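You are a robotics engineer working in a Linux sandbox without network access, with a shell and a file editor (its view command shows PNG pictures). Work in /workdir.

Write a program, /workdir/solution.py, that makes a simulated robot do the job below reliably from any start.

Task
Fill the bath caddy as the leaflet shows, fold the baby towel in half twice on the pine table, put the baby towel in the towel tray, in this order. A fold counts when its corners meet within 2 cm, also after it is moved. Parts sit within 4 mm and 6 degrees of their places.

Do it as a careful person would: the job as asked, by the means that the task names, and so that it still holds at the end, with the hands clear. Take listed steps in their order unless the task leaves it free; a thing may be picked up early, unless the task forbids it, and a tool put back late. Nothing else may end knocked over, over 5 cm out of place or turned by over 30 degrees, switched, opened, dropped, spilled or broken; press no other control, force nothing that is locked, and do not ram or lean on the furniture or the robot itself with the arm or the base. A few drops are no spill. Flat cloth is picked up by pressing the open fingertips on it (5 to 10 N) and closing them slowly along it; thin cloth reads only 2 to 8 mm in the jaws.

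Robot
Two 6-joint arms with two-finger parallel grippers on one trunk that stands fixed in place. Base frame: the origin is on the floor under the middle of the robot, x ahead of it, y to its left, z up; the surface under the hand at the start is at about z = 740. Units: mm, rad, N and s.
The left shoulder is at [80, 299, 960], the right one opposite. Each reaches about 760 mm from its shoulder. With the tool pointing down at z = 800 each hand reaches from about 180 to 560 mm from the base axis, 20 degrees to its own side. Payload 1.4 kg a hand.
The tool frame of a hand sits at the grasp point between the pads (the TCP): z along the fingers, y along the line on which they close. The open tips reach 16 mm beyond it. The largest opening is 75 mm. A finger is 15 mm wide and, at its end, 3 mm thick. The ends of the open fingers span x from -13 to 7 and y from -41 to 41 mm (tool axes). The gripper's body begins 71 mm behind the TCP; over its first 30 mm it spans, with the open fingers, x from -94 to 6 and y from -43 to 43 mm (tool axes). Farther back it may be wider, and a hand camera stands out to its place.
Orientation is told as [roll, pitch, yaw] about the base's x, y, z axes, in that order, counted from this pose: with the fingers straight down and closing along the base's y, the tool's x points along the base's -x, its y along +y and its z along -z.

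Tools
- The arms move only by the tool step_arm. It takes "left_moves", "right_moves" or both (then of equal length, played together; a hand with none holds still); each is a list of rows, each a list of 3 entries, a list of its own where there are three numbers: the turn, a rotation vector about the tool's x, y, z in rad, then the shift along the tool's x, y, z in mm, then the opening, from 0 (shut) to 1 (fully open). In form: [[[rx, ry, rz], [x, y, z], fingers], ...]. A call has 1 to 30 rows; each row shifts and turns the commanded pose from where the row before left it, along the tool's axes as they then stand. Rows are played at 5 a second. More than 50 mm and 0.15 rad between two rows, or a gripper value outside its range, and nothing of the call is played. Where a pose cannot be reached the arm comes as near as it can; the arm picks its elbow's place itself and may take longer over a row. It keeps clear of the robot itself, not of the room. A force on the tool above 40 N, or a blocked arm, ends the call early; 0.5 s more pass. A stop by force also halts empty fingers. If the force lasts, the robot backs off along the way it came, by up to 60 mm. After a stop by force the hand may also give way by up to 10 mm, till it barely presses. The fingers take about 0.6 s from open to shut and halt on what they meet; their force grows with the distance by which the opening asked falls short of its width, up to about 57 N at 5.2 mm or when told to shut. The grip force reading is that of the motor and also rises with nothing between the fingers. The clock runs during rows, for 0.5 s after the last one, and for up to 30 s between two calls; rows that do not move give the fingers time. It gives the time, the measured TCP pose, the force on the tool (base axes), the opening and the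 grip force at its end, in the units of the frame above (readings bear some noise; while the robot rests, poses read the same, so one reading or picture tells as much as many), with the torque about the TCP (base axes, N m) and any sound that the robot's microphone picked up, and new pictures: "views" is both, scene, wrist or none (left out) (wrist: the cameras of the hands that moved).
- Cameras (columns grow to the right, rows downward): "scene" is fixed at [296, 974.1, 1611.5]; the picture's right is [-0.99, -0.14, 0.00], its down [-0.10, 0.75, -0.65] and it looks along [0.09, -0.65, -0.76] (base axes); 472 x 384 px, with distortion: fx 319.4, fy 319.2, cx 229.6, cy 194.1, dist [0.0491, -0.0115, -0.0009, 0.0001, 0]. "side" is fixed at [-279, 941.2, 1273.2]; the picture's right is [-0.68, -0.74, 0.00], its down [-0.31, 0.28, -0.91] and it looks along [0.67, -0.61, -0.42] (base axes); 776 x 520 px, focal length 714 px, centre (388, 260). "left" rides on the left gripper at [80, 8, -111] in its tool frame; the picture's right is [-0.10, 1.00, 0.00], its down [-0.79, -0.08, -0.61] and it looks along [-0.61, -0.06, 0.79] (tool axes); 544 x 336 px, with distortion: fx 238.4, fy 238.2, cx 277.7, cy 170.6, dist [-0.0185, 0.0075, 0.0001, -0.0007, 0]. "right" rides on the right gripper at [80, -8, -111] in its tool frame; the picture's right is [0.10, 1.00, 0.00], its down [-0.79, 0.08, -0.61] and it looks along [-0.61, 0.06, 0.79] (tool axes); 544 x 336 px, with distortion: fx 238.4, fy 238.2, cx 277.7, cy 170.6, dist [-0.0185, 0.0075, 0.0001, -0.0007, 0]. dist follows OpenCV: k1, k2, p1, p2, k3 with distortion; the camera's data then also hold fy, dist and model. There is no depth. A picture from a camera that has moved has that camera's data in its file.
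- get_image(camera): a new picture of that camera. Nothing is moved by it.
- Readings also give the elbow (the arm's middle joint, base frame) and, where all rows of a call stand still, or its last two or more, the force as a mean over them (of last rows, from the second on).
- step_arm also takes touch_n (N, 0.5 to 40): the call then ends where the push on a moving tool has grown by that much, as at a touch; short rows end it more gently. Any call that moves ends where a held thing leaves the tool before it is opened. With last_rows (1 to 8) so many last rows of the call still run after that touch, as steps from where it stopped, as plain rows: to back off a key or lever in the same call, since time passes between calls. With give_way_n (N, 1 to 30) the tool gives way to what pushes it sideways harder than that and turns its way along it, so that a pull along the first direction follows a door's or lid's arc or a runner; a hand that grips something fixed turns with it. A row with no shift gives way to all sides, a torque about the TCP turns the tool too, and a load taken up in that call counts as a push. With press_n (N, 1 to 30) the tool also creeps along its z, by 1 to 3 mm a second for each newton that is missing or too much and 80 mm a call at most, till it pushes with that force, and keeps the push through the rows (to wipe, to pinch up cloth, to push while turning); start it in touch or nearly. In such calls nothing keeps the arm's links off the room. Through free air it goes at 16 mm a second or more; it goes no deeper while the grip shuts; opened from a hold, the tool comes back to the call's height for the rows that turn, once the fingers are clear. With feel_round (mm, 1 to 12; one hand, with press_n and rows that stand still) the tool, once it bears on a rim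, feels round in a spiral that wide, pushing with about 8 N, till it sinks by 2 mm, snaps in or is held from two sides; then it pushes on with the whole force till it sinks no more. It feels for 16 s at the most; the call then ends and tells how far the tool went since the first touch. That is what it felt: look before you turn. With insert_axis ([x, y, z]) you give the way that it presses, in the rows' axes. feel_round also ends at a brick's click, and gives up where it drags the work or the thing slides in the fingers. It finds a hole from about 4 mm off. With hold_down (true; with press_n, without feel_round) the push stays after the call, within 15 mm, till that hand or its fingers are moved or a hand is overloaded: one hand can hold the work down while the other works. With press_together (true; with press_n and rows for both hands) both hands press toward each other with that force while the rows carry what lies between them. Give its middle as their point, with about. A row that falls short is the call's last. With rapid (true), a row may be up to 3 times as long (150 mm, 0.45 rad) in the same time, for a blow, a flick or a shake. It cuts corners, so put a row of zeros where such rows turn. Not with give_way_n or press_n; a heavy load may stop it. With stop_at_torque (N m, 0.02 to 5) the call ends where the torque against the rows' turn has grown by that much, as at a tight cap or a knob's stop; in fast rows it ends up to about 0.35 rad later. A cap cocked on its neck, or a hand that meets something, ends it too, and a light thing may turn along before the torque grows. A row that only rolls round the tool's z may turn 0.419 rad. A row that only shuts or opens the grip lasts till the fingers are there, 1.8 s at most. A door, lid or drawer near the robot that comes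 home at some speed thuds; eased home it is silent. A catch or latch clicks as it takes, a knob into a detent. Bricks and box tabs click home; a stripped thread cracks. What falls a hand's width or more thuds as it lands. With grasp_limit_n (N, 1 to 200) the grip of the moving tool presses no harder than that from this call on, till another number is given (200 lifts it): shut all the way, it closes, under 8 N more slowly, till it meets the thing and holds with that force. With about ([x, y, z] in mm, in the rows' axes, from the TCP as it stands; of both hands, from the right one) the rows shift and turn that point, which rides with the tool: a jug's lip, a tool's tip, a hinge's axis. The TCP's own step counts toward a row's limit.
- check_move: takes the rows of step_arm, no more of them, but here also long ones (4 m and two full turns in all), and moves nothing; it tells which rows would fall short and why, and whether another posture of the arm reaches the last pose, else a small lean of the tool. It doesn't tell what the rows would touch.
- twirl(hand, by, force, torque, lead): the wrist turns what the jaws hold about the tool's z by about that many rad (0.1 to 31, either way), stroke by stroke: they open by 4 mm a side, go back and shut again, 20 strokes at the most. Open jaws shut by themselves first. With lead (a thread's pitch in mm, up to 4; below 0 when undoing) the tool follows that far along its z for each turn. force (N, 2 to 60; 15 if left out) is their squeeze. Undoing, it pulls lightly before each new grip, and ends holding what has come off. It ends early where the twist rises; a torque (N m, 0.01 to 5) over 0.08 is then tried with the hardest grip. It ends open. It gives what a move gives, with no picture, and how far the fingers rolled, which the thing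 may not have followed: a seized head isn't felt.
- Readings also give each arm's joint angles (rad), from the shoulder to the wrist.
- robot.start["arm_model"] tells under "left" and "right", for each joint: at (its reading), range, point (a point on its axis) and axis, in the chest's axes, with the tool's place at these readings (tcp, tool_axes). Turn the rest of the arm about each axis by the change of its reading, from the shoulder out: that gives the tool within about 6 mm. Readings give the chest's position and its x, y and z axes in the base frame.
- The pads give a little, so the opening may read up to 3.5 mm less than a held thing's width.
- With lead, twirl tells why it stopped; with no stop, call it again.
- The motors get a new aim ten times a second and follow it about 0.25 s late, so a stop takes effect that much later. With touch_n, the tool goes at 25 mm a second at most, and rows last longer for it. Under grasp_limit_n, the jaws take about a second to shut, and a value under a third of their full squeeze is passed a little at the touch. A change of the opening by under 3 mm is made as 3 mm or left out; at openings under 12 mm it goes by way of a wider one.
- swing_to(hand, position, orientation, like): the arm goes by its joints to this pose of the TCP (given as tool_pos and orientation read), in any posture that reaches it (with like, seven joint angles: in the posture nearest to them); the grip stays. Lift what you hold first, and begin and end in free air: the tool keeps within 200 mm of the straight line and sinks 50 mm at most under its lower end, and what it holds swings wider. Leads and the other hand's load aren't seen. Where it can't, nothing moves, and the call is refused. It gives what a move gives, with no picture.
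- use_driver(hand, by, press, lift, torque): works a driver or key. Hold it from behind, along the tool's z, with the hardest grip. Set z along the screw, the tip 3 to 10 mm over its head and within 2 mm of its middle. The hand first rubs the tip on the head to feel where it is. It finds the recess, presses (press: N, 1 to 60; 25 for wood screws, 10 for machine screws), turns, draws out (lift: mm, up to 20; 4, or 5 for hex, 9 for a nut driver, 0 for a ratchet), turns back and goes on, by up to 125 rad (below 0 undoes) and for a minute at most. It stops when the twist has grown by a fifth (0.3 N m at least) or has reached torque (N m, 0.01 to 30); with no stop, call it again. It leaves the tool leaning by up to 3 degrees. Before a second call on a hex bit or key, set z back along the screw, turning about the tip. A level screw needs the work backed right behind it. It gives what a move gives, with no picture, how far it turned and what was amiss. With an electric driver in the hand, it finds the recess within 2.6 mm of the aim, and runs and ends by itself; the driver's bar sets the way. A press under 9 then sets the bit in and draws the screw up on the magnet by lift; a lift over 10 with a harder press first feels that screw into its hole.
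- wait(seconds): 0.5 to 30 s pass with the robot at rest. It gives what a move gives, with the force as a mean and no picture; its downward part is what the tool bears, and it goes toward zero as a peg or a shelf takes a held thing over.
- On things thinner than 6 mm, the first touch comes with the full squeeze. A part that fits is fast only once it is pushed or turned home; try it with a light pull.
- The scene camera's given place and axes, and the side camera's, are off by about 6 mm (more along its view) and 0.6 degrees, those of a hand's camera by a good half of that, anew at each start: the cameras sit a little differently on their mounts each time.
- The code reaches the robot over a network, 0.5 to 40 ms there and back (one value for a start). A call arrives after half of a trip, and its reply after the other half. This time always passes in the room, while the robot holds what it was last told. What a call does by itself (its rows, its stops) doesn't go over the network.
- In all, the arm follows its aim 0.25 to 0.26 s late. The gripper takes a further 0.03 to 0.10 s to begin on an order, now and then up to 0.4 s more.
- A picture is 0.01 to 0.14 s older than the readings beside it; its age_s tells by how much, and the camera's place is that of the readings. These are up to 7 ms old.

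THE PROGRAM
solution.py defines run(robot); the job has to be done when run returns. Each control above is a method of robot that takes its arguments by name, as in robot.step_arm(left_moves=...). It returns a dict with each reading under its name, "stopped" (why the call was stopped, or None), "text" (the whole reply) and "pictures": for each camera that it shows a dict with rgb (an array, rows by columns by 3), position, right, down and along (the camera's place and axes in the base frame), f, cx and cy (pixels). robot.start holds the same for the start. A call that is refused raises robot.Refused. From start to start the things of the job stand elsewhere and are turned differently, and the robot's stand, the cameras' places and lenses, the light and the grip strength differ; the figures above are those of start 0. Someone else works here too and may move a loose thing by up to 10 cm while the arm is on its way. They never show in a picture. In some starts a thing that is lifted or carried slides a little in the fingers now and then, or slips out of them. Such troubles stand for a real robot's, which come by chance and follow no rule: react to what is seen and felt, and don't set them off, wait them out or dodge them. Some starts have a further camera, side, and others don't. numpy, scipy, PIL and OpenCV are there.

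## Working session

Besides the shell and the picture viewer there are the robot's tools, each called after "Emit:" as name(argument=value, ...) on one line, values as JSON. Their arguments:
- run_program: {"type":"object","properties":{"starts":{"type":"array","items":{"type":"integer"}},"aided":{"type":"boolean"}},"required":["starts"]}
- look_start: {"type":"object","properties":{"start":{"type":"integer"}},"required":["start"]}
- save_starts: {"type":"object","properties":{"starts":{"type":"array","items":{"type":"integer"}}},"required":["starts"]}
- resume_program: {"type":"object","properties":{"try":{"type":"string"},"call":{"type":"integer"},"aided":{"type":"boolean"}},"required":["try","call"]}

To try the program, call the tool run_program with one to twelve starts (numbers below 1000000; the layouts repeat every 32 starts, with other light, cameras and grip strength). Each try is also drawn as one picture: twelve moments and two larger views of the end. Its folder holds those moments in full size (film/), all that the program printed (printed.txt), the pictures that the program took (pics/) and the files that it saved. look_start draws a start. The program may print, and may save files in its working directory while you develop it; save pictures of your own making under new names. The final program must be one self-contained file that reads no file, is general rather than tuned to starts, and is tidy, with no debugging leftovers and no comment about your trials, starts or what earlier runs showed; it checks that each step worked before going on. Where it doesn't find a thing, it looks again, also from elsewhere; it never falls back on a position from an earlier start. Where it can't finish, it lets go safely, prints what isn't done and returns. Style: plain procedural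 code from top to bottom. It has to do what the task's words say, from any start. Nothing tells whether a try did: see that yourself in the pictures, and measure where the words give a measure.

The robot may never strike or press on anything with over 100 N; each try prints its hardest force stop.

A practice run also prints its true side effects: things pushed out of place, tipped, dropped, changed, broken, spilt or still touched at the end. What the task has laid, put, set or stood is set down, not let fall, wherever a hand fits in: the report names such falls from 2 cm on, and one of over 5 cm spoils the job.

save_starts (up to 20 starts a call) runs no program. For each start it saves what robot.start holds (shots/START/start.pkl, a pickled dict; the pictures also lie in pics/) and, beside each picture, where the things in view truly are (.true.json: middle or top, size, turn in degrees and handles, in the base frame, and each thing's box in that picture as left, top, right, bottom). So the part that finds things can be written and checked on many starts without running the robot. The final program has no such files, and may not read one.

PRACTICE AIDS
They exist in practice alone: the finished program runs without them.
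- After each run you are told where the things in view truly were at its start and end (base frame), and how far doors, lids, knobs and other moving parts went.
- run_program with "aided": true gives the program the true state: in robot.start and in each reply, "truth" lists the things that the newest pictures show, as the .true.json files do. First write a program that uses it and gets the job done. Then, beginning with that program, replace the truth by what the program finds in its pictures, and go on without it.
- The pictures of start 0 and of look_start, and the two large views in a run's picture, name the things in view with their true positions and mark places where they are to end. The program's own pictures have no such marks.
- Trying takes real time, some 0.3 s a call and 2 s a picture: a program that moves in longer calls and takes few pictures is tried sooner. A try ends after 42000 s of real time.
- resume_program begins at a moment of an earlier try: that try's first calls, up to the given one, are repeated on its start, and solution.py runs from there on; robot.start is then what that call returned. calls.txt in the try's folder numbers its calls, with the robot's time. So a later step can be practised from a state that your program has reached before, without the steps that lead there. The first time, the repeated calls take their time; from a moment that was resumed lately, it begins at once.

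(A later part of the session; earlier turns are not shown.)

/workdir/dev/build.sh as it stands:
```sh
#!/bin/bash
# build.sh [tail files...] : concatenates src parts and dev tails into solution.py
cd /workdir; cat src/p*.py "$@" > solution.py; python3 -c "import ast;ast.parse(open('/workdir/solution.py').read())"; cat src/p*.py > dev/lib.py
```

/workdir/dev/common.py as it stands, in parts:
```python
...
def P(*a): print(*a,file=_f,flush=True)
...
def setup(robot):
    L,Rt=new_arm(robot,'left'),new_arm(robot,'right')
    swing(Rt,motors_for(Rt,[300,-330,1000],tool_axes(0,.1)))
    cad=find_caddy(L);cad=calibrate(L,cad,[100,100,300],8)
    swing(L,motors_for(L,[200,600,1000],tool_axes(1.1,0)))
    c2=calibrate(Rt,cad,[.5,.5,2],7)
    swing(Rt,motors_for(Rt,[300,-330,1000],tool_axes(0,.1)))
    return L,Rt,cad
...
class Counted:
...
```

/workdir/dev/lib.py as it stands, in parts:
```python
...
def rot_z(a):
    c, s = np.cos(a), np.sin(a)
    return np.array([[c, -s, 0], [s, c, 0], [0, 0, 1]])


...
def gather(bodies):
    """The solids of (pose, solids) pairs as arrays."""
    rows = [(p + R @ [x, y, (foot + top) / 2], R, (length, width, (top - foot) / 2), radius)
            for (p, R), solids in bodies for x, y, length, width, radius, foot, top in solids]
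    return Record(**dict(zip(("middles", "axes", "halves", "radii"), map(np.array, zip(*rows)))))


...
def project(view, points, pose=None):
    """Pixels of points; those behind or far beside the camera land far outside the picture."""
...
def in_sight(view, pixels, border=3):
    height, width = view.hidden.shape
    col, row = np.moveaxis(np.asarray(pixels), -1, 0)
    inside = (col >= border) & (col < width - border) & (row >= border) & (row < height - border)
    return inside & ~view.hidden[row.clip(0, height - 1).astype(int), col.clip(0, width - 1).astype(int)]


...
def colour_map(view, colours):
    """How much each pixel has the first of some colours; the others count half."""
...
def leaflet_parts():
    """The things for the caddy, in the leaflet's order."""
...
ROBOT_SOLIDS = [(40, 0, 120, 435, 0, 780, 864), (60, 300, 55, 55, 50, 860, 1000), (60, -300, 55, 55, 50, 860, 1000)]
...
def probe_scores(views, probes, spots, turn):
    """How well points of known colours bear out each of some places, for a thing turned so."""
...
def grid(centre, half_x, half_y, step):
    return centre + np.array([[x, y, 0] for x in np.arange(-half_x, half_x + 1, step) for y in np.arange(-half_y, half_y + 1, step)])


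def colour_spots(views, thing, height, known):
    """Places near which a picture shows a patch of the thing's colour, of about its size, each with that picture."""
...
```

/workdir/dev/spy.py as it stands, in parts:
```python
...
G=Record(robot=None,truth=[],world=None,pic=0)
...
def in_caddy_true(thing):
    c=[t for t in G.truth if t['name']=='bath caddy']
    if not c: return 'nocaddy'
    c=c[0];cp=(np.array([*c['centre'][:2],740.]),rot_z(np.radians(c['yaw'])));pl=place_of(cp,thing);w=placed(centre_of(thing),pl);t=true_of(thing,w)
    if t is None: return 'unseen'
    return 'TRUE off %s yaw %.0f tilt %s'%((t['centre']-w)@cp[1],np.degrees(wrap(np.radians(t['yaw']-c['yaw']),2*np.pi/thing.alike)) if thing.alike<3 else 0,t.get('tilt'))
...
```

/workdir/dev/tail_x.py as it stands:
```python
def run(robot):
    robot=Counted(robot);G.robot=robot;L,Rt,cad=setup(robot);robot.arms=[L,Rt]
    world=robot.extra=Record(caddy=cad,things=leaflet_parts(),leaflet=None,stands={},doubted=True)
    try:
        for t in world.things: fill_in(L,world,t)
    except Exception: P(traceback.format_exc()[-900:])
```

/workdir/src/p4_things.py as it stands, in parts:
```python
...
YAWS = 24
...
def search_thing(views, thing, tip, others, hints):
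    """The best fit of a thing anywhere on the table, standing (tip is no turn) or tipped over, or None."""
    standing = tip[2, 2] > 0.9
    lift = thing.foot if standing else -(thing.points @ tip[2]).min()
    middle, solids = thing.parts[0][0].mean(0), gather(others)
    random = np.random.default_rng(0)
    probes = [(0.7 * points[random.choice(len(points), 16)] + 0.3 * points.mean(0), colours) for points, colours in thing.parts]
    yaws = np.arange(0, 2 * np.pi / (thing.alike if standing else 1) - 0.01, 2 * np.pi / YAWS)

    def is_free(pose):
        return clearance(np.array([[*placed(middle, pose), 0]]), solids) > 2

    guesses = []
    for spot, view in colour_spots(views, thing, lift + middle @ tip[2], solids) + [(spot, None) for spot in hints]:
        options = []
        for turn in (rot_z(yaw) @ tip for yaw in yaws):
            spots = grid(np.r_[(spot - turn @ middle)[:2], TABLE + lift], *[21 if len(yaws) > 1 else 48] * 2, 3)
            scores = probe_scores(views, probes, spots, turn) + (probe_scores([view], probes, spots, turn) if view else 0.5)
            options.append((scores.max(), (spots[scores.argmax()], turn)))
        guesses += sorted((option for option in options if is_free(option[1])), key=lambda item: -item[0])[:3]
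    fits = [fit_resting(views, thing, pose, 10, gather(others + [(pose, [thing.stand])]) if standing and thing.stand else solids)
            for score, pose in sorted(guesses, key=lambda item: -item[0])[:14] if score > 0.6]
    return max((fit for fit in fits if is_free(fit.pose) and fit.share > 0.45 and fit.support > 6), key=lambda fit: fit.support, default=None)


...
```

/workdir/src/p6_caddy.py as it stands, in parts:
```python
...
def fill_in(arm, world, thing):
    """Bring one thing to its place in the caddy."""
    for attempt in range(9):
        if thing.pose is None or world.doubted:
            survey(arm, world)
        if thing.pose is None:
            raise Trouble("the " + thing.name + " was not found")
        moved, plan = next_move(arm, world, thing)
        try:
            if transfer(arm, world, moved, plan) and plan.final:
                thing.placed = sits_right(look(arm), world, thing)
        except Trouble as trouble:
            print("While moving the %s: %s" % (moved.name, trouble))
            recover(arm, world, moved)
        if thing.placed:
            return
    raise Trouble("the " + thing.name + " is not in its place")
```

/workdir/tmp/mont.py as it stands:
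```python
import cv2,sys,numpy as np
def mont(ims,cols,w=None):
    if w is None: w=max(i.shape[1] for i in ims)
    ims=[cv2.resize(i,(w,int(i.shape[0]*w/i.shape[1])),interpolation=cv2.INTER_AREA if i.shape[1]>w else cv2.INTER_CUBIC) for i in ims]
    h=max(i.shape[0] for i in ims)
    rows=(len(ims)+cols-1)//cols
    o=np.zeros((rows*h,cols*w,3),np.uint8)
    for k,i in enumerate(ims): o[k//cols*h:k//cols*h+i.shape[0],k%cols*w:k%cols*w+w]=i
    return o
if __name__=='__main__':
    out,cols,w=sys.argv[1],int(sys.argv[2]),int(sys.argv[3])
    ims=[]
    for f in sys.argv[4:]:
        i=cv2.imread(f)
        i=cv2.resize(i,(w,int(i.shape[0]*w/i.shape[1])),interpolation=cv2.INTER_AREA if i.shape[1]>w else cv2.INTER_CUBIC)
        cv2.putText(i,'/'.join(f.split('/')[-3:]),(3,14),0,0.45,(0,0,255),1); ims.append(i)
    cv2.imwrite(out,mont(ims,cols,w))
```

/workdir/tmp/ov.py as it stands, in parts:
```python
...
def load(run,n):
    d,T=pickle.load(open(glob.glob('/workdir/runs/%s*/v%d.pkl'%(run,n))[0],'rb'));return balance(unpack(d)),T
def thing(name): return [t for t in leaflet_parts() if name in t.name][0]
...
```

```bash
cd /workdir/tmp && cat > z12.py <<'E'
from ov import *
run='046_start10'
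ns=sorted(int(f.split('/v')[-1][:-4]) for f in glob.glob('/workdir/runs/%s*/v*.pkl'%run));m=min(int(f.split('state')[-1][:-4]) for f in glob.glob('/workdir/runs/%s*/state*.pkl'%run))
ns=[n for n in ns if n>m][:4]
ims=[]
for n in ns:
    v,T=load(run,n);c=project(v,np.array([321,647,769.]))[0];print(n,c,v.p)
    if not in_sight(v,c[None])[0]: continue
    ims.append(cv2.resize(cv2.getRectSubPix(v.rgb[...,::-1].copy(),(120,100),tuple(c)),(480,400),interpolation=cv2.INTER_CUBIC))
    m=colour_map(v,'teal');ims.append(cv2.cvtColor(cv2.resize(cv2.getRectSubPix(np.uint8(m*255),(120,100),tuple(c)),(480,400)),8))
    for p in ([318,673,792.],[325,622,792.]):
        q=np.int32(project(v,np.array(p))[0].round());print([ (v.hsv[k][q[1],q[0]].round(2)) for k in range(3)])
cv2.imwrite('a.png',mont(ims,4))
E
python3 z12.py
```

```text
57 [499.47 107.56] [ 191.45  340.07 1109.53]
[np.float32(172.01), np.float32(0.55), np.float32(0.53)]
[np.float32(174.94), np.float32(0.5), np.float32(0.59)]
61 [278.03  91.78] [ 184.69  584.01 1092.04]
[np.float32(172.11), np.float32(0.44), np.float32(0.54)]
[np.float32(177.02), np.float32(0.44), np.float32(0.66)]
65 [ 369.91 -185.86] [ 320.17  563.13 1070.99]
69 [ 627.01 -144.62] [ 332.75  340.03 1098.99]
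```

View /workdir/tmp/a.png

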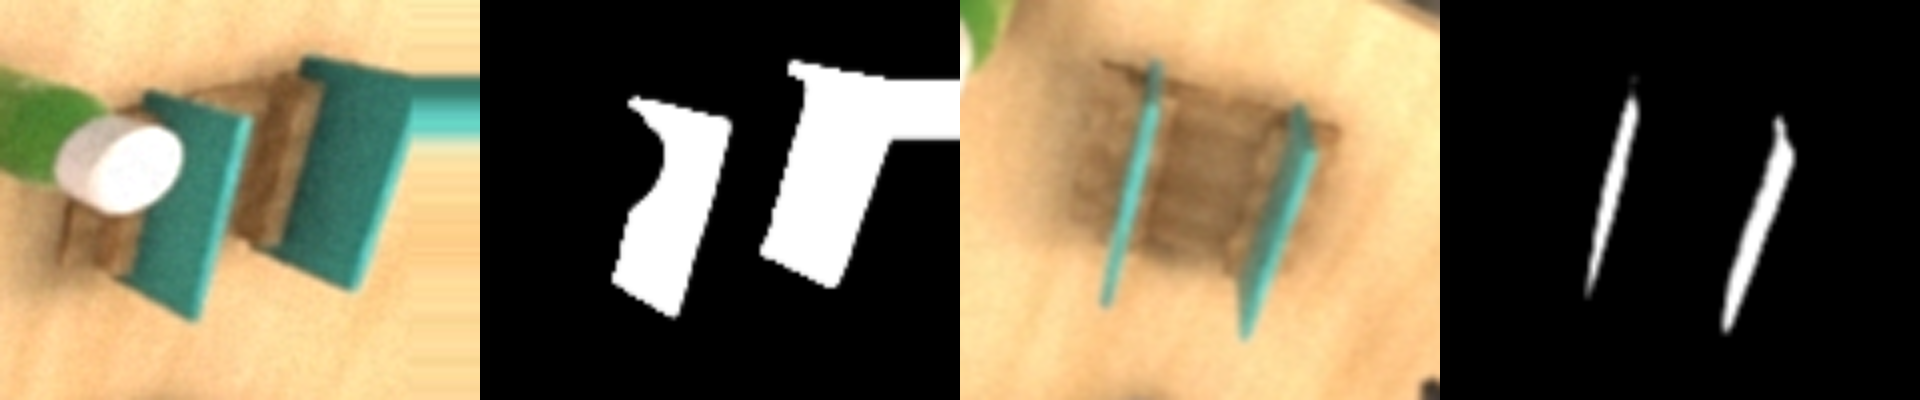

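```bash
cd /workdir/tmp && cat > z11.py <<'E'
from ov import *
import lib
run='046_start10'
ns=sorted(int(f.split('/v')[-1][:-4]) for f in glob.glob('/workdir/runs/%s*/v*.pkl'%run));m=min(int(f.split('state')[-1][:-4]) for f in glob.glob('/workdir/runs/%s*/state*.pkl'%run))
ns=[n for n in ns if n>m][:4]
VT=[load(run,n) for n in ns];V=[v for v,_ in VT]
t=thing('first')
solids=gather([((np.zeros(3),np.eye(3)),ROBOT_SOLIDS)])
random = np.random.default_rng(0)
probes = [(0.7 * points[random.choice(len(points), 16)] + 0.3 * points.mean(0), colours) for points, colours in t.parts]
print(probes)
for spot,view in colour_spots(V,t,29,solids):
    o=[]
    for yaw in np.radians(np.arange(0,180,15)):
        spots=grid(np.r_[spot[:2],746],21,21,3);a=probe_scores(V,probes,spots,rot_z(yaw));b=probe_scores([view],probes,spots,rot_z(yaw));k=(a+b).argmax();o.append('%.2f+%.2f'%(a[k],b[k]))
    print(spot.round(),[v is view for v in V].index(True),' '.join(o))
E
python3 z11.py
```

```text
[(array([[  1.4,  25.9,   6.9],
       [  1.4, -25.9,  39.1],
       [  1.4, -25.9,   6.9],
       [ -1.4,  25.9,   6.9],
       [ -1.4,  25.9,   6.9],
       [ -1.4, -25.9,   6.9],
       [ -1.4, -25.9,   6.9],
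       [ -1.4, -25.9,   6.9],
       [ -1.4, -25.9,  39.1],
       [  1.4,  25.9,   6.9],
       [  1.4, -25.9,  39.1],
       [  1.4,  25.9,  39.1],
       [  1.4, -25.9,   6.9],
       [  1.4, -25.9,   6.9],
       [  1.4,  25.9,  39.1],
       [  1.4, -25.9,  39.1]]), 'teal')]
[315. 684. 769.] 0 0.38+0.69 0.38+0.69 0.38+0.69 0.38+0.69 0.38+0.69 0.41+0.71 0.46+0.52 0.31+0.61 0.39+0.61 0.50+0.59 0.48+0.55 0.35+0.65
[323. 632. 769.] 0 0.47+0.27 0.47+0.27 0.37+0.50 0.33+0.48 0.46+0.45 0.31+0.54 0.36+0.49 0.33+0.56 0.34+0.58 0.38+0.66 0.31+0.54 0.31+0.54
[318. 679. 769.] 1 0.36+0.35 0.33+0.30 0.39+0.18 0.42+0.27 0.42+0.27 0.46+0.27 0.39+0.36 0.47+0.40 0.40+0.27 0.46+0.27 0.47+0.26 0.49+0.26
[325. 625. 769.] 1 0.45+0.50 0.46+0.53 0.47+0.53 0.40+0.42 0.40+0.41 0.39+0.31 0.44+0.32 0.32+0.37 0.38+0.39 0.33+0.38 0.32+0.37 0.41+0.44
```

```bash
cd /workdir && python3 - <<'E'
import re
s=open('src/p4_things.py').read()
old="""    probes = [(0.7 * points[random.choice(len(points), 16)] + 0.3 * points.mean(0), colours) for points, colours in thing.parts]
    yaws = np.arange(0, 2 * np.pi / (thing.alike if standing else 1) - 0.01, 2 * np.pi / YAWS)
"""
new="""    probes = [(random.dirichlet(np.full(len(points), 1.2 / len(points)), 30) @ points, colours) for points, colours in thing.parts]
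    yaws = np.linspace(0, 2 * np.pi / (thing.alike if standing else 1), 1 if standing and thing.alike == YAWS else YAWS, endpoint=False)
"""
assert old in s
s=s.replace(old,new)
open('src/p4_things.py','w').write(s)
E
dev/build.sh dev/common.py dev/spy.py dev/tail_x.py && cd tmp && python3 z10.py 045 046_start10 046_start34; cat data.py; cat z4.py
```

```text
045 9s first 3 y-0 s0.97 n54|secon 3 y1 s0.90 n45|soap 1 y0 s0.92 n53|cream 7 s0.80 n98|duck 1 y0 s0.96 n56|bath  6 s0.89 n100|shamp 3 s0.86 n108|body  5 s0.69 n63|massa 2 s0.80 n59|therm 2 s0.81 n31|hairb 2 y8 s0.73 n17
046_start10 9s first 5 y0 s0.86 n55|secon 3 y1 s0.93 n46|soap 1 y1 s0.96 n57|cream 5 s0.83 n93|duck 2 y1 s0.96 n57|bath  4 s0.87 n101|shamp 4 s0.88 n112|body  6 s0.73 n65|massa 3 s0.78 n59|therm 3 s0.81 n30|hairb 1 y6 s0.71 n16
046_start34 10s first 5 y-0 s0.92 n53|secon 8 y-0 s0.80 n48|soap 4 y-1 s0.98 n63|cream 5 s0.88 n80|duck 4 y-2 s0.98 n27|bath  8 s0.86 n94|shamp 5 s1.00 n145|body  5 s0.70 n63|massa 10 s0.93 n56 !!|therm 6 s0.80 n13|hairb 4 y-1 s0.83 n25
import sys,pickle,glob,json,cv2,numpy as np,os
sys.path[:0]=['/workdir/tmp','/workdir/dev']
from lib import *
from truth import truth,start
np.set_printoptions(precision=2,suppress=True,linewidth=200)
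NAME={'yellow':'bath foam bottle','blue':'shampoo bottle','pink':'body milk bottle','green':'massage oil bottle','soap':'baby soap','jar':'cream jar','duck':'little duck','brush':'baby hairbrush','thermometer':'bath thermometer'}
def unpack(d):
    d=dict(d);d['rgb']=cv2.imdecode(d['rgb'],1);d['hidden']=cv2.imdecode(d['hidden'],0)>0;return Record(**d)
def pack(v):
    d={k:x for k,x in vars(v).items() if k in('rgb','hidden','p','R','focal','centre','dist','tool','angles')};d['rgb']=cv2.imencode('.png',v.rgb)[1];d['hidden']=cv2.imencode('.png',v.hidden.astype(np.uint8))[1];return d
def pose_of(t,name=''):
    R=rot_z(np.radians(t['yaw']));p=np.array([*t['centre'][:2],t['foot_top_z'][0]],float)
    if 'hairbrush' in t['name']: p-=R[:,0]*3
    return p,R
def poses(s):
    T=truth(s%32);o={k:pose_of(T[n]) for k,n in NAME.items() if n in T}
    for i,d in enumerate(T['divs'].values()): o['divider%d'%i]=pose_of(d)
    o['caddy']=pose_of(T['bath caddy']);return o
def pic(f):
    j=json.load(open(f[:-4]+'.json'));j['rgb']=cv2.imread(f)[...,::-1];return view_of(j)
def hand_views(s):
    f='/workdir/tmp/hv%d.pkl'%s
    if not os.path.exists(f):
        d='/workdir/runs/044_start%d'%s;st=pickle.load(open(glob.glob(d+'/state*.pkl')[0],'rb'));L=Record(**st[0][0]);cad=st[1];out=[]
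        for g in sorted(glob.glob(d+'/pics/*_left.png'))[1:10]:
            v=pic(g);v.hidden=gripper_mask(v.rgb);R=v.R@L.given_mount[1].T;p=v.p-R@L.given_mount[0]
            q=inverse(L,p+L.shift,R)
            if q is None: continue
            p,R=forward(L,q+L.offsets);v.p,v.R=p+R@L.mount[0],R@L.mount[1];v.tool=(p,R)
            (pc,Rc),sh,n,_=fit_caddy(v,cad,[4,4,4,8,8,8],(8,6,4,2,2))
            if sh>.7:
                T=cad[1]@Rc.T;v.p,v.R=cad[0]+T@(v.p-pc),T@v.R;out.append(pack(v))
        V=pickle.load(open(d+'/views.pkl','rb'))[0];out+=[V[k] for k in V if k[0]=='s']
        pickle.dump(out,open(f,'wb'))
    return [unpack(d) for d in pickle.load(open(f,'rb'))]
STARTS=[34,35,38,40,43,44,16,18,52,53,60,31]
from data import *
from mont import mont
import time
KEY=dict(zip(['divider0','divider1','soap','jar','duck','yellow','blue','pink','green','thermometer','brush'],leaflet_parts()))
ims=[]
for s in map(int,sys.argv[1:]):
    P=poses(s);V=[balance(v) for v in hand_views(s)];V=V[-2:]+V[:5:2] ;t0=time.time();o=[]
    for k,t in KEY.items():
        if k=='divider1' or k not in P: continue
        vis=sum(in_sight(v,project(v,P[k][0]+[0,0,25]),10)[0] for v in V)
        f=search_thing(V,t,np.eye(3))
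        if f is None: o.append('%s(%d) none'%(k,vis));continue
        if k=='divider0' and np.linalg.norm(f[0][0]-P['divider1'][0])<20:k='divider1'
        e=f[0][0]-P[k][0];o.append('%s(%d) %.0f,%.0f,%.1f %s s%.2f n%d'%(k[:5],vis,*e,'' if t.alike>2 else 'y%.0f'%np.degrees(wrap(yaw_of(f[0][1])-yaw_of(P[k][1]),2*np.pi/t.alike)),f[1],f[2]))
    t1=time.time();lf,sc=find_leaflet(V)
    print(s,'%.0fs %.0fs'%(t1-t0,time.time()-t1),' | '.join(o),'LEAF',lf[0][:2],round(np.degrees(yaw_of(lf[1]))),round(sc,2))
    v=pic('/workdir/shots/%d/pics/000_scene.png'%(s%32));im=v.rgb[...,::-1].copy();cv2.polylines(im,[np.int32(project(v,placed(LEAFLET_SHEET[[0,1,3,2]],lf)))],True,(0,0,255));ims.append(im)
cv2.imwrite('/workdir/tmp/a.png',mont(ims,4,400))
```

```bash
cd /workdir && cat > dev/tail_x.py <<'E'
def run(robot):
    robot=Counted(robot);G.robot=robot;L,Rt,cad=setup(robot);robot.arms=[L,Rt]
    world=robot.extra=Record(caddy=cad,things=leaflet_parts(),leaflet=None,stands={},doubted=True)
    for t in world.things:
        try: fill_in(L,world,t)
        except Exception: P(traceback.format_exc()[-400:])
    G.truth=robot.get_image(camera='scene').get('truth',[])
    for t in world.things: P('END',t.name,t.placed,in_caddy_true(t))
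E
sed -i 's/for attempt in range(9):/for attempt in range(4):/' src/p6_caddy.py && dev/build.sh dev/common.py dev/spy.py dev/tail_x.py
```

```text
(no output)
```

Emit:
run_program(starts=[10,34,35], aided=true)

```text
start 10: the program ran to its end; ended at 1166 s after 731 calls; force stops 0; side effects: none; picture: runs/047_start10/film.png
truly, at the start (base frame, mm): bath caddy middle [509.0, 408.0, 760.0], turned -90.0 degrees; bath foam bottle middle [640.0, 632.0, 802.0], turned 59.0 degrees; shampoo bottle middle [447.0, 669.0, 799.0], turned 23.0 degrees; body milk bottle middle [631.0, 406.0, 794.0], turned -1.0 degrees; massage oil bottle middle [287.0, 553.0, 789.0], turned -96.0 degrees; caddy divider middle [318.0, 673.0, 769.0], turned -83.0 degrees; caddy divider middle [325.0, 622.0, 769.0], turned -83.0 degrees; baby soap middle [361.0, 499.0, 752.0], turned -90.0 degrees; cream jar middle [613.0, 723.0, 763.0], turned -1.0 degrees; little duck middle [292.0, 465.0, 764.0], turned 53.0 degrees; baby hairbrush middle [305.0, 357.0, 805.0], turned -74.0 degrees; bath thermometer middle [363.0, 377.0, 797.0], turned -74.0 degrees; baby towel middle [440.0, 95.0, 745.0], its own corners [[278.0, 233.0, 743.0], [266.0, -26.0, 743.0], [602.0, -21.0, 743.0], [616.0, 205.0, 743.0]], 96% lying open; pine table top [645.0, 250.0, 740.0], turned -90.0 degrees; towel tray top [416.0, -143.0, 744.0], turned -85.0 degrees; brush block middle [334.0, 368.0, 756.0], turned -74.0 degrees
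truly, at the end (base frame, mm): bath caddy middle [509.0, 408.0, 760.0], turned -90.0 degrees; bath foam bottle middle [647.0, 548.0, 759.0], turned -114.0 degrees; shampoo bottle middle [549.0, 452.0, 805.0], turned -9.0 degrees; body milk bottle middle [548.0, 396.0, 800.0], turned 23.0 degrees; massage oil bottle middle [548.0, 341.0, 795.0], turned 113.0 degrees; caddy divider middle [475.0, 403.0, 766.0], turned 46.0 degrees; caddy divider middle [479.0, 464.0, 769.0], turned -90.0 degrees; baby soap middle [480.0, 502.0, 758.0], turned -90.0 degrees; cream jar middle [488.0, 431.0, 777.0], turned 6.0 degrees; little duck middle [480.0, 351.0, 770.0], turned -88.0 degrees; baby hairbrush middle [410.0, 289.0, 773.0], turned -79.0 degrees; bath thermometer middle [553.0, 292.0, 786.0], turned -90.0 degrees; baby towel middle [440.0, 95.0, 745.0], its own corners [[278.0, 233.0, 743.0], [266.0, -26.0, 743.0], [602.0, -21.0, 743.0], [616.0, 205.0, 743.0]], 96% lying open; pine table top [645.0, 250.0, 740.0], turned -90.0 degrees; towel tray top [416.0, -143.0, 744.0], turned -85.0 degrees; brush block middle [339.0, 368.0, 756.0], turned -72.0 degrees

start 34: the program ran to its end; ended at 1021 s after 655 calls; force stops 0; side effects: none; picture: runs/047_start34/film.png
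truly, at the start (base frame, mm): bath caddy middle [464.0, 318.0, 760.0], turned -92.0 degrees; bath foam bottle middle [516.0, 555.0, 802.0], turned -66.0 degrees; shampoo bottle middle [469.0, 700.0, 799.0], turned 146.0 degrees; body milk bottle middle [608.0, 455.0, 794.0], turned -162.0 degrees; massage oil bottle middle [320.0, 694.0, 789.0], turned 178.0 degrees; caddy divider middle [361.0, 597.0, 769.0], turned -87.0 degrees; caddy divider middle [364.0, 545.0, 769.0], turned -87.0 degrees; baby soap middle [285.0, 625.0, 752.0], turned -90.0 degrees; cream jar middle [309.0, 470.0, 763.0], turned -91.0 degrees; little duck middle [300.0, 370.0, 764.0], turned 152.0 degrees; baby hairbrush middle [275.0, 222.0, 805.0], turned -104.0 degrees; bath thermometer middle [336.0, 210.0, 797.0], turned -104.0 degrees; baby towel middle [433.0, 31.0, 745.0], its own corners [[263.0, 159.0, 743.0], [266.0, -101.0, 743.0], [602.0, -75.0, 743.0], [602.0, 152.0, 743.0]], 94% lying open; pine table top [595.0, 200.0, 740.0], turned -90.0 degrees; towel tray top [483.0, -239.0, 744.0], turned -100.0 degrees; brush block middle [306.0, 217.0, 756.0], turned -104.0 degrees
truly, at the end (base frame, mm): bath caddy middle [462.0, 321.0, 760.0], turned -93.0 degrees; bath foam bottle middle [506.0, 421.0, 808.0], turned -81.0 degrees; shampoo bottle middle [504.0, 363.0, 805.0], turned 169.0 degrees; body milk bottle middle [501.0, 307.0, 800.0], turned -100.0 degrees; massage oil bottle middle [500.0, 253.0, 795.0], turned 78.0 degrees; caddy divider middle [431.0, 366.0, 766.0], turned 124.0 degrees; caddy divider middle [453.0, 320.0, 768.0], turned 0.0 degrees; baby soap middle [436.0, 424.0, 758.0], turned -93.0 degrees; cream jar middle [425.0, 316.0, 769.0], turned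 4.0 degrees; little duck middle [431.0, 265.0, 770.0], turned -93.0 degrees; baby hairbrush middle [422.0, 205.0, 806.0], turned -90.0 degrees; bath thermometer middle [496.0, 200.0, 798.0], turned -107.0 degrees; baby towel middle [433.0, 31.0, 745.0], its own corners [[263.0, 159.0, 743.0], [266.0, -101.0, 743.0], [602.0, -75.0, 743.0], [602.0, 152.0, 743.0]], 94% lying open; pine table top [595.0, 200.0, 740.0], turned -90.0 degrees; towel tray top [483.0, -239.0, 744.0], turned -100.0 degrees; brush block middle [323.0, 209.0, 756.0], turned -99.0 degrees

start 35: the program ran to its end; ended at 796 s after 517 calls; force stops 0; side effects: none; picture: runs/047_start35/film.png
truly, at the start (base frame, mm): bath caddy middle [525.0, 221.0, 760.0], turned -88.0 degrees; bath foam bottle middle [228.0, 512.0, 802.0], turned 176.0 degrees; shampoo bottle middle [561.0, 429.0, 799.0], turned -72.0 degrees; body milk bottle middle [395.0, 593.0, 794.0], turned 116.0 degrees; massage oil bottle middle [314.0, 379.0, 789.0], turned 35.0 degrees; caddy divider middle [341.0, 504.0, 769.0], turned -97.0 degrees; caddy divider middle [335.0, 453.0, 769.0], turned -97.0 degrees; baby soap middle [361.0, 318.0, 752.0], turned -180.0 degrees; cream jar middle [604.0, 506.0, 763.0], turned 50.0 degrees; little duck middle [446.0, 480.0, 764.0], turned 122.0 degrees; baby hairbrush middle [338.0, 252.0, 805.0], turned -92.0 degrees; bath thermometer middle [400.0, 252.0, 797.0], turned -92.0 degrees; baby towel middle [435.0, -43.0, 745.0], its own corners [[257.0, 74.0, 743.0], [277.0, -184.0, 743.0], [610.0, -137.0, 743.0], [596.0, 87.0, 746.0]], 96% lying open; pine table top [595.0, 100.0, 740.0], turned -90.0 degrees; towel tray top [447.0, -371.0, 744.0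], turned -53.0 degrees; slotted block middle [338.0, 479.0, 750.0], turned -97.0 degrees
truly, at the end (base frame, mm): bath caddy middle [524.0, 221.0, 760.0], turned -88.0 degrees; bath foam bottle middle [562.0, 323.0, 808.0], turned 107.0 degrees; shampoo bottle middle [577.0, 282.0, 822.0], turned -15.0 degrees; body milk bottle middle [639.0, 217.0, 775.0], turned 106.0 degrees; massage oil bottle middle [566.0, 156.0, 795.0], turned -3.0 degrees; caddy divider middle [495.0, 199.0, 769.0], turned -88.0 degrees; caddy divider middle [493.0, 275.0, 769.0], turned -88.0 degrees; baby soap middle [493.0, 314.0, 758.0], turned -88.0 degrees; cream jar middle [495.0, 238.0, 769.0], turned -22.0 degrees; little duck middle [497.0, 160.0, 770.0], turned -88.0 degrees; baby hairbrush middle [493.0, 102.0, 806.0], turned -89.0 degrees; bath thermometer middle [568.0, 105.0, 798.0], turned -6.0 degrees; baby towel middle [435.0, -43.0, 745.0], its own corners [[257.0, 74.0, 743.0], [277.0, -184.0, 743.0], [610.0, -137.0, 743.0], [596.0, 87.0, 746.0]], 96% lying open; pine table top [595.0, 100.0, 740.0], turned -90.0 degrees; towel tray top [447.0, -371.0, 744.0], turned -53.0 degrees; brush block middle [372.0, 253.0, 756.0], turned -91.0 degrees
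```

```bash
cd /workdir/runs && grep -v "^  refit\|^  caddy\|^  hand\|^   low\|^  move" 047_start35/log.txt | cut -c1-230
```

```text
== first divider mark 52
survey 69 [('first', 'e-3,1,-1 y0 t0/0'), ('secon', 'e-3,1,-0 y0 t0/0'), ('soap', 'e-4,-0,-0 y-2 t0/0'), ('cream', 'e-1,4,-0 t0/0'), ('duck', 'e-2,1,0 y-1 t0/0'), ('bath ', 'e-2,1,0 t0/0'), ('shamp', 'e-0,2,-1 t0/0'), ('body ', 'e
PLAN 69 first divider final c2 (0, 18) l0.0 [331.7 453.7 745.4]
 picked 80 True w 3.0
 letgo 95 z 1.5 [0.6, -0.3, 3.4]
 SITS 99 first divider True s0.95 n76 (array([-1. , -1.2, -0.3]), 180) TRUE off [-0.1 -1.1  0. ] yaw 0 tilt 0
== second divider mark 99
PLAN 99 second divider final c3 (0, 18) l0.0 [339.9 506.  744.9]
 picked 111 True w 3.0
 letgo 126 z 1.6 [1.0, -0.6, 3.0]
 SITS 130 second divider True s0.97 n76 (array([-0.4, -1.2, -0.3]), 180) TRUE off [-0.1 -1.7  0. ] yaw 0 tilt 0
== soap mark 130
PLAN 130 soap final c3 (0, 0) l0.0 [359.9 318.8 739.5]
 picked 141 True w 35.6
 letgo 158 z 3.6 [1.9, -0.8, 4.6]
 SITS 162 soap True s0.90 n61 (array([-0.8, -0.2,  0.2]), -180) TRUE off [-1.1  0.3  0.5] yaw 0 tilt 0
== cream jar mark 162
PLAN 162 cream jar final c2 (0, 0) l0.7 [603.2 510.4 739.9]
 picked 176 True w 44.9
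 letgo 190 z 3.0 [-0.7, -0.2, 4.0]
 SITS 194 cream jar True s0.83 n57 (array([0.8, 0.5, 0.6]), 16) TRUE off [-1.  -0.4  0. ] yaw 0 tilt 0
== duck mark 194
PLAN 194 duck final c3 (0, 0) l0.1 [443.9 479.5 740.7]
 picked 202 False w 52.1
survey 220 [('duck', 'e1,5,0 y3 t0/0'), ('bath ', 'e-2,1,-0 t0/0'), ('shamp', 'e1,3,-1 t0/0'), ('body ', 'e-2,1,-0 t0/0'), ('massa', 'e-2,-0,-0 t0/0'), ('therm', 'e-0,2,-0 t0/0'), ('hairb', 'e-1,-0,3 y-1 t0/0')] [690. 210. 740.]
PLAN 220 duck final c4 (0, 12) l0.2 [470.6 561.  739.8]
 picked 231 True w 33.0
 letgo 249 z 2.4 [1.1, -1.0, 4.0]
 SITS 253 duck True s0.92 n78 (array([ 0.9, -0.3,  0.6]), -1) TRUE off [ 1.  -1.1 -0.5] yaw 0 tilt 0
== bath foam bottle mark 253
PLAN 253 bath foam bottle final c1 (0, 5) l0.4 [225.5 513.  739.5]
 picked 265 True w 38.0
 letgo 282 z 2.8 [1.4, 0.3, 2.7]
 SITS 286 bath foam bottle True s0.67 n96 (array([-1.3,  1.3, -0.2]), 15) TRUE off [-0.7 -0.4 -0.5] yaw 0 tilt 0
== shampoo bottle mark 286
PLAN 286 shampoo bottle final c1 (0, 1) l0.6 [561.2 427.4 739.2]
 picked 299 True w 35.3
 letgo 329 z 23.7 [1.3, 2.0, 10.1]
 SITS 333 shampoo bottle True s0.46 n90 (array([-7.1,  4.8,  0.4]), 135) TRUE off [-14.1  14.1  18. ] yaw 0 tilt 25
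== body milk bottle mark 333
PLAN 333 body milk bottle final c0 (0, 3) l0.4 [393.1 596.5 740. ]
 picked 348 True w 32.0
  FEEL 369 stopped in row 2 (left hand): it sank and bears again, or is held from two sides; the commanded pose is now the measured one ["left joints allow a turn about the tool's z of: [2.269, -1.92]", 'the left tool went since t
 letgo 372 z 20.2 [1.8, 2.2, 7.2]
 SITS 376 body milk bottle False s0.30 n85 None TRUE off [ -3.   74.8 -25. ] yaw 0 tilt 118
survey 417 [('body ', 'e-26,-16,-22 t92/118'), ('massa', 'e-1,-1,-0 t0/0'), ('therm', 'e-0,5,-0 t0/0'), ('hairb', 'e-2,-3,1 y-2 t0/0')] [690. 210. 740.]
1461, in g
    r=f(*a,**k)
  File "solution.py", line 1384, in fill_in
    moved, plan = next_move(arm, world, thing)
                  ~~~~~~~~~^^^^^^^^^^^^^^^^^^^
  File "solution.py", line 1461, in g
    r=f(*a,**k)
  File "solution.py", line 1098, in next_move
    raise Trouble("no way to grip the " + thing.name + " was found")
<run_path>.Trouble: no way to grip the body milk bottle was found

== massage oil bottle mark 417
PLAN 417 massage oil bottle final c1 (0, 2) l0.4 [312.9 377.9 739.7]
 picked 429 True w 29.0
 letgo 446 z 2.1 [-2.5, -0.2, 3.3]
 SITS 450 massage oil bottle True s0.78 n74 (array([-0.9,  0. , -0.4]), 40) TRUE off [-0.6 -0.3  0. ] yaw 0 tilt 0
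== thermometer mark 450
PLAN 450 thermometer final c2 (0, 18) l0.5 [396.3 254.9 744.6]
 picked 463 True w 12.2
 letgo 485 z 10.7 [5.0, -3.1, 10.9]
 SITS 489 thermometer True s0.84 n58 (array([-0.1,  7.4, -0.2]), -177) TRUE off [1.5 2.9 0. ] yaw 0 tilt 5
== hairbrush mark 489
PLAN 489 hairbrush final c0 (0, 6) l0.3 [337.9 252.9 746.9]
 picked 498 True w 17.2
 letgo 512 z 3.0 [1.9, -0.1, 5.2]
 SITS 516 hairbrush True s0.64 n71 (array([-1. ,  1.5,  0.5]), -1) TRUE off [-1.2 -0.1  0.1] yaw -1 tilt 0
END first divider True TRUE off [-0.  -0.1  0. ] yaw 0 tilt 0
END second divider True TRUE off [-0.  -0.8  0. ] yaw 0 tilt 0
END soap True TRUE off [-1.   1.3  0.5] yaw 0 tilt 0
END cream jar True TRUE off [-1.   0.6  0. ] yaw 0 tilt 0
END duck True TRUE off [ 1.  -0.1 -0.5] yaw 0 tilt 0
END bath foam bottle True TRUE off [ 0.4  1.5 -0.5] yaw 0 tilt 0
END shampoo bottle True TRUE off [-14.1  15.1  17. ] yaw 0 tilt 25
END body milk bottle False TRUE off [ -3.   74.8 -25. ] yaw 0 tilt 118
END massage oil bottle True TRUE off [-0.6 -0.3  0. ] yaw 0 tilt 0
END thermometer True TRUE off [1.5 2.9 0. ] yaw 0 tilt 5
END hairbrush True TRUE off [-1.2 -0.1  0.1] yaw -1 tilt 0
```

```bash
cd /workdir/runs && for s in 34 10; do grep -v "^  refit\|^  caddy\|^  hand\|^   low\|^  move\|^survey\|^END\|^ picked" 047_start$s/log.txt | cut -c1-200; echo; done
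```

```text
== first divider mark 51
PLAN 68 first divider final c2 (0, 18) l0.0 [365.5 600.5 745.9]
 letgo 97 z 24.6 [-1.5, -1.5, 17.6]
 SITS 101 first divider False s0.79 n77 (array([-0.3,  8.4,  0.2]), -175) TRUE off [ -0.6 -11.   14. ] yaw 2 tilt 29
PLAN 101 first divider final c0 (0, 18) l0.1 [445.1 374.5 746.2]
 letgo 128 z 7.5 [-3.5, -1.4, 14.5]
 SITS 132 first divider True s0.45 n66 (array([0.6, 5. , 0.4]), -177) TRUE off [ 1.1 -3.9 13. ] yaw 2 tilt 25
== second divider mark 132
PLAN 132 second divider final c2 (0, 18) l0.0 [369.  548.  745.6]
 letgo 166 z 1.6 [0.9, -1.1, 4.5]
 SITS 170 second divider True s0.92 n42 (array([-0.1, -1.7, -0. ]), -179) TRUE off [ 0.1 -1.3  0. ] yaw 0 tilt 0
== soap mark 170
PLAN 170 soap final c4 (0, 0) l0.5 [290.3 628.5 741.7]
 letgo 193 z 3.8 [0.8, 0.4, 6.6]
 SITS 197 soap False s0.00 n0 None TRUE off [-3.  -0.4  0.5] yaw -1 tilt 0
n.py", line 1461, in g
    r=f(*a,**k)
  File "solution.py", line 1384, in fill_in
    moved, plan = next_move(arm, world, thing)
                  ~~~~~~~~~^^^^^^^^^^^^^^^^^^^
  File "solution.py", line 1461, in g
    r=f(*a,**k)
  File "solution.py", line 1098, in next_move
    raise Trouble("no way to grip the " + thing.name + " was found")
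<run_path>.Trouble: no way to grip the soap was found

== cream jar mark 215
PLAN 215 cream jar final c1 (0, 2) l0.0 [312.7 474.8 740. ]
 letgo 249 z 11.6 [-0.1, -4.3, 17.5]
 SITS 253 cream jar False s0.94 n63 (array([13.2,  5.3, -0.1]), 153) TRUE off [14.2  5.8  0. ] yaw 0 tilt 0
PLAN 253 cream jar final c6 (0, 20) l0.0 [438.2 324.2 745.9]
 letgo 283 z -4.5 [0.8, -1.2, 2.6]
 SITS 287 cream jar False s0.77 n70 (array([13.1,  7. , -0.5]), -120) TRUE off [15.1  7.9  1. ] yaw 0 tilt 1
PLAN 287 cream jar final c5 (0, 14) l0.0 [440.2 324.  745.5]
 letgo 320 z 3.2 [1.6, -3.5, 6.7]
 SITS 324 cream jar False s0.18 n95 None TRUE off [22.9 -7.7  0. ] yaw 0 tilt 88
, line 1461, in g
    r=f(*a,**k)
  File "solution.py", line 1384, in fill_in
    moved, plan = next_move(arm, world, thing)
                  ~~~~~~~~~^^^^^^^^^^^^^^^^^^^
  File "solution.py", line 1461, in g
    r=f(*a,**k)
  File "solution.py", line 1098, in next_move
    raise Trouble("no way to grip the " + thing.name + " was found")
<run_path>.Trouble: no way to grip the cream jar was found

== duck mark 365
PLAN 365 duck final c3 (0, 12) l0.2 [298.2 370.4 740.1]
 letgo 394 z 1.5 [1.1, 0.3, 4.3]
 SITS 398 duck True s0.87 n45 (array([-2.1, -0.2,  0.3]), 0) TRUE off [-1.5  1.  -0.5] yaw 0 tilt 0
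== bath foam bottle mark 398
PLAN 398 bath foam bottle final c0 (0, 2) l0.4 [522.8 555.4 739.7]
 letgo 430 z 3.4 [1.7, 2.3, 4.5]
 SITS 434 bath foam bottle True s0.81 n97 (array([-0.5, -1.8, -0.2]), 76) TRUE off [-1.2 -1.3 -0.5] yaw 0 tilt 0
== shampoo bottle mark 434
PLAN 434 shampoo bottle final c1 (0, 3) l0.6 [478.5 704.  741.4]
  FEEL 473 stopped in row 2 (left hand): it sank and bears again, or is held from two sides; the commanded pose is now the measured one ["left joints allow a turn about the tool's z of: [2.967, -1.047
 letgo 476 z -2.4 [-0.4, 2.5, 3.4]
 SITS 480 shampoo bottle True s0.94 n98 (array([-4.4,  3.2, -0.7]), 103) TRUE off [ 0.9 -0.3  0. ] yaw 0 tilt 0
== body milk bottle mark 480
PLAN 480 body milk bottle final c1 (0, 1) l0.6 [615.1 453.4 739.8]
 letgo 527 z 1.2 [-0.4, -1.5, 3.0]
 SITS 531 body milk bottle True s0.91 n96 (array([ 0. , -1. ,  0.2]), 138) TRUE off [ 0.9 -0.3  0. ] yaw 0 tilt 0
== massage oil bottle mark 531
PLAN 531 massage oil bottle final c1 (0, 3) l0.2 [329.7 699.8 739.8]
 letgo 565 z 0.1 [0.0, -1.8, 4.4]
 SITS 569 massage oil bottle True s0.77 n68 (array([-0.8,  1.8,  0. ]), 1) TRUE off [-1.1  1.5  0. ] yaw 0 tilt 0
== thermometer mark 569
PLAN 569 thermometer final c0 (0, 23) l0.1 [331.7 211.4 745. ]
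 letgo 602 z 6.6 [2.9, -0.4, 7.9]
 SITS 606 thermometer True s0.45 n42 (array([3.8, 4.3, 0.2]), 91) TRUE off [3.1 3.3 0. ] yaw 0 tilt 7
== hairbrush mark 606
PLAN 606 hairbrush final c0 (0, 6) l0.0 [273.1 226.4 747.7]
 letgo 650 z 1.4 [-0.5, -2.6, 3.3]
 SITS 654 hairbrush True s0.48 n60 (array([-1.4,  0.6, -0. ]), 3) TRUE off [-1.1  1.1  0.1] yaw 3 tilt 0

== first divider mark 53
PLAN 70 first divider final c2 (0, 18) l0.1 [325.  621.3 746. ]
 letgo 101 z 2.2 [1.3, 0.6, 2.9]
 SITS 105 first divider True s0.89 n75 (array([-0.8, -1.8, -0.3]), -180) TRUE off [-0. -1.  0.] yaw 0 tilt 0
== second divider mark 105
PLAN 105 second divider final c2 (0, 18) l0.1 [317.5 674.3 745.7]
 letgo 137 z 24.7 [-0.5, 0.5, 15.2]
 SITS 141 second divider False s0.15 n68 None TRUE off [-18.  -3.  -6.] yaw -89 tilt 96
PLAN 158 second divider final c0 (0, 18) l0.1 [476.  415.1 746. ]
PLAN 178 second divider final c0 (0, 18) l0.1 [477.7 414.2 746.1]
e 1461, in g
    r=f(*a,**k)
  File "solution.py", line 1384, in fill_in
    moved, plan = next_move(arm, world, thing)
                  ~~~~~~~~~^^^^^^^^^^^^^^^^^^^
  File "solution.py", line 1461, in g
    r=f(*a,**k)
  File "solution.py", line 1098, in next_move
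    raise Trouble("no way to grip the " + thing.name + " was found")
<run_path>.Trouble: no way to grip the second divider was found

== soap mark 222
PLAN 222 soap final c2 (0, 0) l0.0 [360.2 499.4 740. ]
 letgo 248 z 4.8 [-4.7, -2.2, 3.5]
 SITS 252 soap True s0.80 n65 (array([-1.5, -0.1, -0. ]), 179) TRUE off [-1.   0.   0.5] yaw 0 tilt 0
== cream jar mark 252
PLAN 252 cream jar final c13 (0, 3) l1.0 [618.  729.2 740. ]
 letgo 290 z 10.8 [-1.5, 2.0, 9.9]
 SITS 294 cream jar False s0.15 n85 None TRUE off [-6.  6.  8.] yaw 0 tilt 38
, line 1461, in g
    r=f(*a,**k)
  File "solution.py", line 1384, in fill_in
    moved, plan = next_move(arm, world, thing)
                  ~~~~~~~~~^^^^^^^^^^^^^^^^^^^
  File "solution.py", line 1461, in g
    r=f(*a,**k)
  File "solution.py", line 1098, in next_move
    raise Trouble("no way to grip the " + thing.name + " was found")
<run_path>.Trouble: no way to grip the cream jar was found

== duck mark 312
PLAN 312 duck final c4 (1, 23) l0.0 [288.4 465.4 740. ]
 letgo 340 z 1.5 [0.4, 0.5, 4.3]
 SITS 344 duck True s0.85 n73 (array([-1.6, -0.5, -0.1]), 1) TRUE off [-2.   0.  -0.5] yaw 2 tilt 0
== bath foam bottle mark 344
PLAN 344 bath foam bottle final c3 (0, 2) l1.0 [641.  635.7 740.1]
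  FEEL 383 None ["left joints allow a turn about the tool's z of: [1.92, -2.094]", 'the left tool went since the first touch: [-1.7, 0.3, -2.1]']
 letgo 396 z 26.9 [0.3, -0.6, 5.6]
 SITS 400 bath foam bottle False s0.14 n124 None TRUE off [-39.   98.  -49.5] yaw 0 tilt 91
1461, in g
    r=f(*a,**k)
  File "solution.py", line 1384, in fill_in
    moved, plan = next_move(arm, world, thing)
                  ~~~~~~~~~^^^^^^^^^^^^^^^^^^^
  File "solution.py", line 1461, in g
    r=f(*a,**k)
  File "solution.py", line 1098, in next_move
    raise Trouble("no way to grip the " + thing.name + " was found")
<run_path>.Trouble: no way to grip the bath foam bottle was found

== shampoo bottle mark 442
PLAN 442 shampoo bottle final c1 (0, 2) l0.5 [446.7 672.6 739.9]
 letgo 473 z 2.6 [-0.1, 0.2, 4.1]
 SITS 477 shampoo bottle True s0.65 n93 (array([ 1. ,  2. , -0.2]), 79) TRUE off [0. 0. 0.] yaw 0 tilt 0
== body milk bottle mark 477
PLAN 477 body milk bottle final c2 (0, 1) l0.7 [632.6 409.  739.9]
  FEEL 509 stopped in row 2 (left hand): it sank and bears again, or is held from two sides; the commanded pose is now the measured one ["left joints allow a turn about the tool's z of: [2.793, -1.396
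 letgo 511 z 5.4 [0.5, 0.6, 3.5]
 SITS 515 body milk bottle True s0.68 n83 (array([-1.5, -0.3,  0. ]), 118) TRUE off [ 1. -1.  0.] yaw 0 tilt 0
== massage oil bottle mark 515
PLAN 515 massage oil bottle final c2 (0, 3) l-0.2 [285.9 552.7 739.8]
 letgo 549 z 3.4 [-0.1, -0.4, 4.2]
 SITS 553 massage oil bottle True s0.47 n63 (array([-0.1, -1.1,  0.1]), -60) TRUE off [-0. -1.  0.] yaw 0 tilt 0
== thermometer mark 553
PLAN 553 thermometer final c0 (0, 1) l0.3 [361.5 376.4 745. ]
  FEEL 590 stopped in row 2 (left hand): it sank and bears again, or is held from two sides; the commanded pose is now the measured one ["left joints allow a turn about the tool's z of: [2.094, -1.92]
 letgo 592 z 5.8 [1.8, 0.2, 2.9]
 SITS 596 thermometer False s0.39 n48 None TRUE off [  0.   7. -12.] yaw 0 tilt 90
Traceback (most recent call last):
  File "solution.py", line 1523, in run
    try: fill_in(L,world,t)
         ~~~~~~~^^^^^^^^^^^
  File "solution.py", line 1461, in g
    r=f(*a,**k)
  File "solution.py", line 1383, in fill_in
    raise Trouble("the " + thing.name + " was not found")
<run_path>.Trouble: the thermometer was not found

== hairbrush mark 637
PLAN 637 hairbrush final c0 (0, 6) l0.1 [302.9 359.4 745.3]
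  FEEL 673 None ["left joints allow a turn about the tool's z of: [2.094, -1.92]", 'the left tool went since the first touch: [9.2, 0.8, -1.7]']
  FEEL 683 stopped in row 2 (left hand): it sank and bears again, or is held from two sides; the commanded pose is now the measured one ["left joints allow a turn about the tool's z of: [2.094, -1.92]
 letgo 685 z 0.7 [-0.1, -0.4, 2.4]
 SITS 689 hairbrush False s0.17 n67 None TRUE off [ -0.  -64.  -32.9] yaw 11 tilt 63
Traceback (most recent call last):
  File "solution.py", line 1523, in run
    try: fill_in(L,world,t)
         ~~~~~~~^^^^^^^^^^^
  File "solution.py", line 1461, in g
    r=f(*a,**k)
  File "solution.py", line 1383, in fill_in
    raise Trouble("the " + thing.name + " was not found")
<run_path>.Trouble: the hairbrush was not found
```

```bash
cd /workdir/runs && awk '/== shampoo/,/== massage/' 047_start35/log.txt | grep -v "^  File\|^    \|^survey" | cut -c1-210 | head -70
```

```text
== shampoo bottle mark 286
PLAN 286 shampoo bottle final c1 (0, 1) l0.6 [561.2 427.4 739.2]
  refit 289 shampoo bottle True s0.87 n107 e2,4,-1 t0/0
  refit 292 shampoo bottle True s0.86 n141 e2,3,0 t0/0
  move 294 [ 1.   1.1 -1.7]
  refit 296 shampoo bottle True s0.71 n169 e2,4,0 t0/0
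  move 298 [ 0.9  1.3 -1.6]
 picked 299 True w 35.3
  hand 302 ['s0.86 n92'] e3,2,-1 t1/2 d [-0.2 -0.   1.5] [-0.9 -8.6  1.6] w 35.3
  hand 306 ['s0.76 n91', 's0.69 n103'] e2,4,-2 t3/2 d [-0.3 -0.1  1.3] [ 1.7 -6.4 -1.4] w 35.3
  caddy cs0.00 n0 None
  hand 309 ['s0.83 n100'] e3,7,-5 t0/1 d [-0.2 -0.4  2.6] [-0.3 -8.6  1.4] w 35.3
  caddy cs0.97 n60 (array([-1. ,  1. ,  0.2]), array([3.5, 0.6, 3.6]))
  hand 315 ['s0.81 n103'] e3,5,-5 t0/2 d [0.  0.  0.6] [-1.7  5.2  2.9] w 35.3
  caddy cs0.98 n64 (array([-0.1, -2.1,  0.5]), array([-0.3, -1.1, -1.5]))
  move 319 [ 1.4 -2.  -1.9]
  hand 321 ['s0.76 n104', 's0.77 n105'] e4,6,-5 t0/1 d [-0.2  0.1  0.5] [-2.6  3.9  3.6] w 35.3
  caddy cs1.00 n67 (array([-0.3,  0.2,  0.1]), array([1.2, 1.4, 0.4]))
  hand 326 ['s0.82 n104'] e3,6,-5 t0/1 d [ 0.2 -0.   0.1] [-0.4  8.4  1.5] w 35.3
  caddy cs1.00 n67 (array([-0.1,  0.3, -0. ]), array([-0.9, -0. , -2.7]))
   low 327 z856 [-0.1 -1.3 -5. ]
   low 328 z850 [ -7.  -11.9 -23.9]
   low 329 z848 [ -8.3 -15.  -29. ]
 letgo 329 z 23.7 [1.3, 2.0, 10.1]
  caddy cs0.96 n103 (array([-0. , -1.6,  1. ]), array([ 1.7,  1.6, -2.7]))
 SITS 333 shampoo bottle True s0.46 n90 (array([-7.1,  4.8,  0.4]), 135) TRUE off [-14.1  14.1  18. ] yaw 0 tilt 25
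== body milk bottle mark 333
PLAN 333 body milk bottle final c0 (0, 3) l0.4 [393.1 596.5 740. ]
  refit 336 body milk bottle True s0.85 n105 e-1,4,0 t0/0
  refit 339 body milk bottle True s0.77 n123 e-0,4,0 t0/0
  refit 344 body milk bottle True s0.65 n149 e-1,4,0 t0/0
 picked 348 True w 32.0
  hand 351 ['s0.89 n83'] e0,5,-1 t2/1 d [ 2.3 -0.1  1.3] [ 3.5 23.3 -4. ] w 32.0
  hand 354 ['s0.81 n82'] e6,3,-1 t0/1 d [-0.2 -0.1  0.3] [ 2.5  2.1 -2.3] w 32.0
  caddy cs1.00 n71 (array([2.7, 2.4, 1.1]), array([-1.6, -2.8,  1.4]))
  hand 357 ['s0.98 n86'] e6,2,-2 t1/1 d [0.3 0.1 0.4] [-1.   6.3 -0.2] w 32.0
  caddy cs0.97 n131 (array([-1.2, -0.4, -0.7]), array([ 5.1, -0.7,  1.6]))
  move 361 [ 1.  2. -2.]
  hand 363 ['s0.97 n85'] e6,2,-3 t0/2 d [-0.1  0.2  0.3] [-2.8  4.6  2.8] w 32.0
  caddy cs0.96 n129 (array([ 0. , -0.6,  0.5]), array([-1.3, -0.9,  1.4]))
  hand 366 ['s0.95 n86'] e7,2,-3 t1/2 d [-0.  -0.   0.2] [-1.4  4.8  0.2] w 32.0
  caddy cs0.97 n127 (array([-0.1,  0.1, -0.4]), array([ 0.4, -0.1, -1. ]))
   low 367 z844 [-4.9  1.  -6.6]
  FEEL 369 stopped in row 2 (left hand): it sank and bears again, or is held from two sides; the commanded pose is now the measured one ["left joints allow a turn about the tool's z of: [2.269, -1.92]", 'the le
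   low 370 z840 [-13.8  -2.6  -7.3]
   low 371 z834 [-20.6  -1.4 -21.7]
   low 372 z831 [-23.7  -1.2 -25.8]
 letgo 372 z 20.2 [1.8, 2.2, 7.2]
  caddy cs0.97 n151 (array([ 0.5, -1.1,  0. ]), array([ 3. , -3.8, -0.4]))
 SITS 376 body milk bottle False s0.30 n85 None TRUE off [ -3.   74.8 -25. ] yaw 0 tilt 118
1461, in g
<run_path>.Trouble: no way to grip the body milk bottle was found

== massage oil bottle mark 417
```

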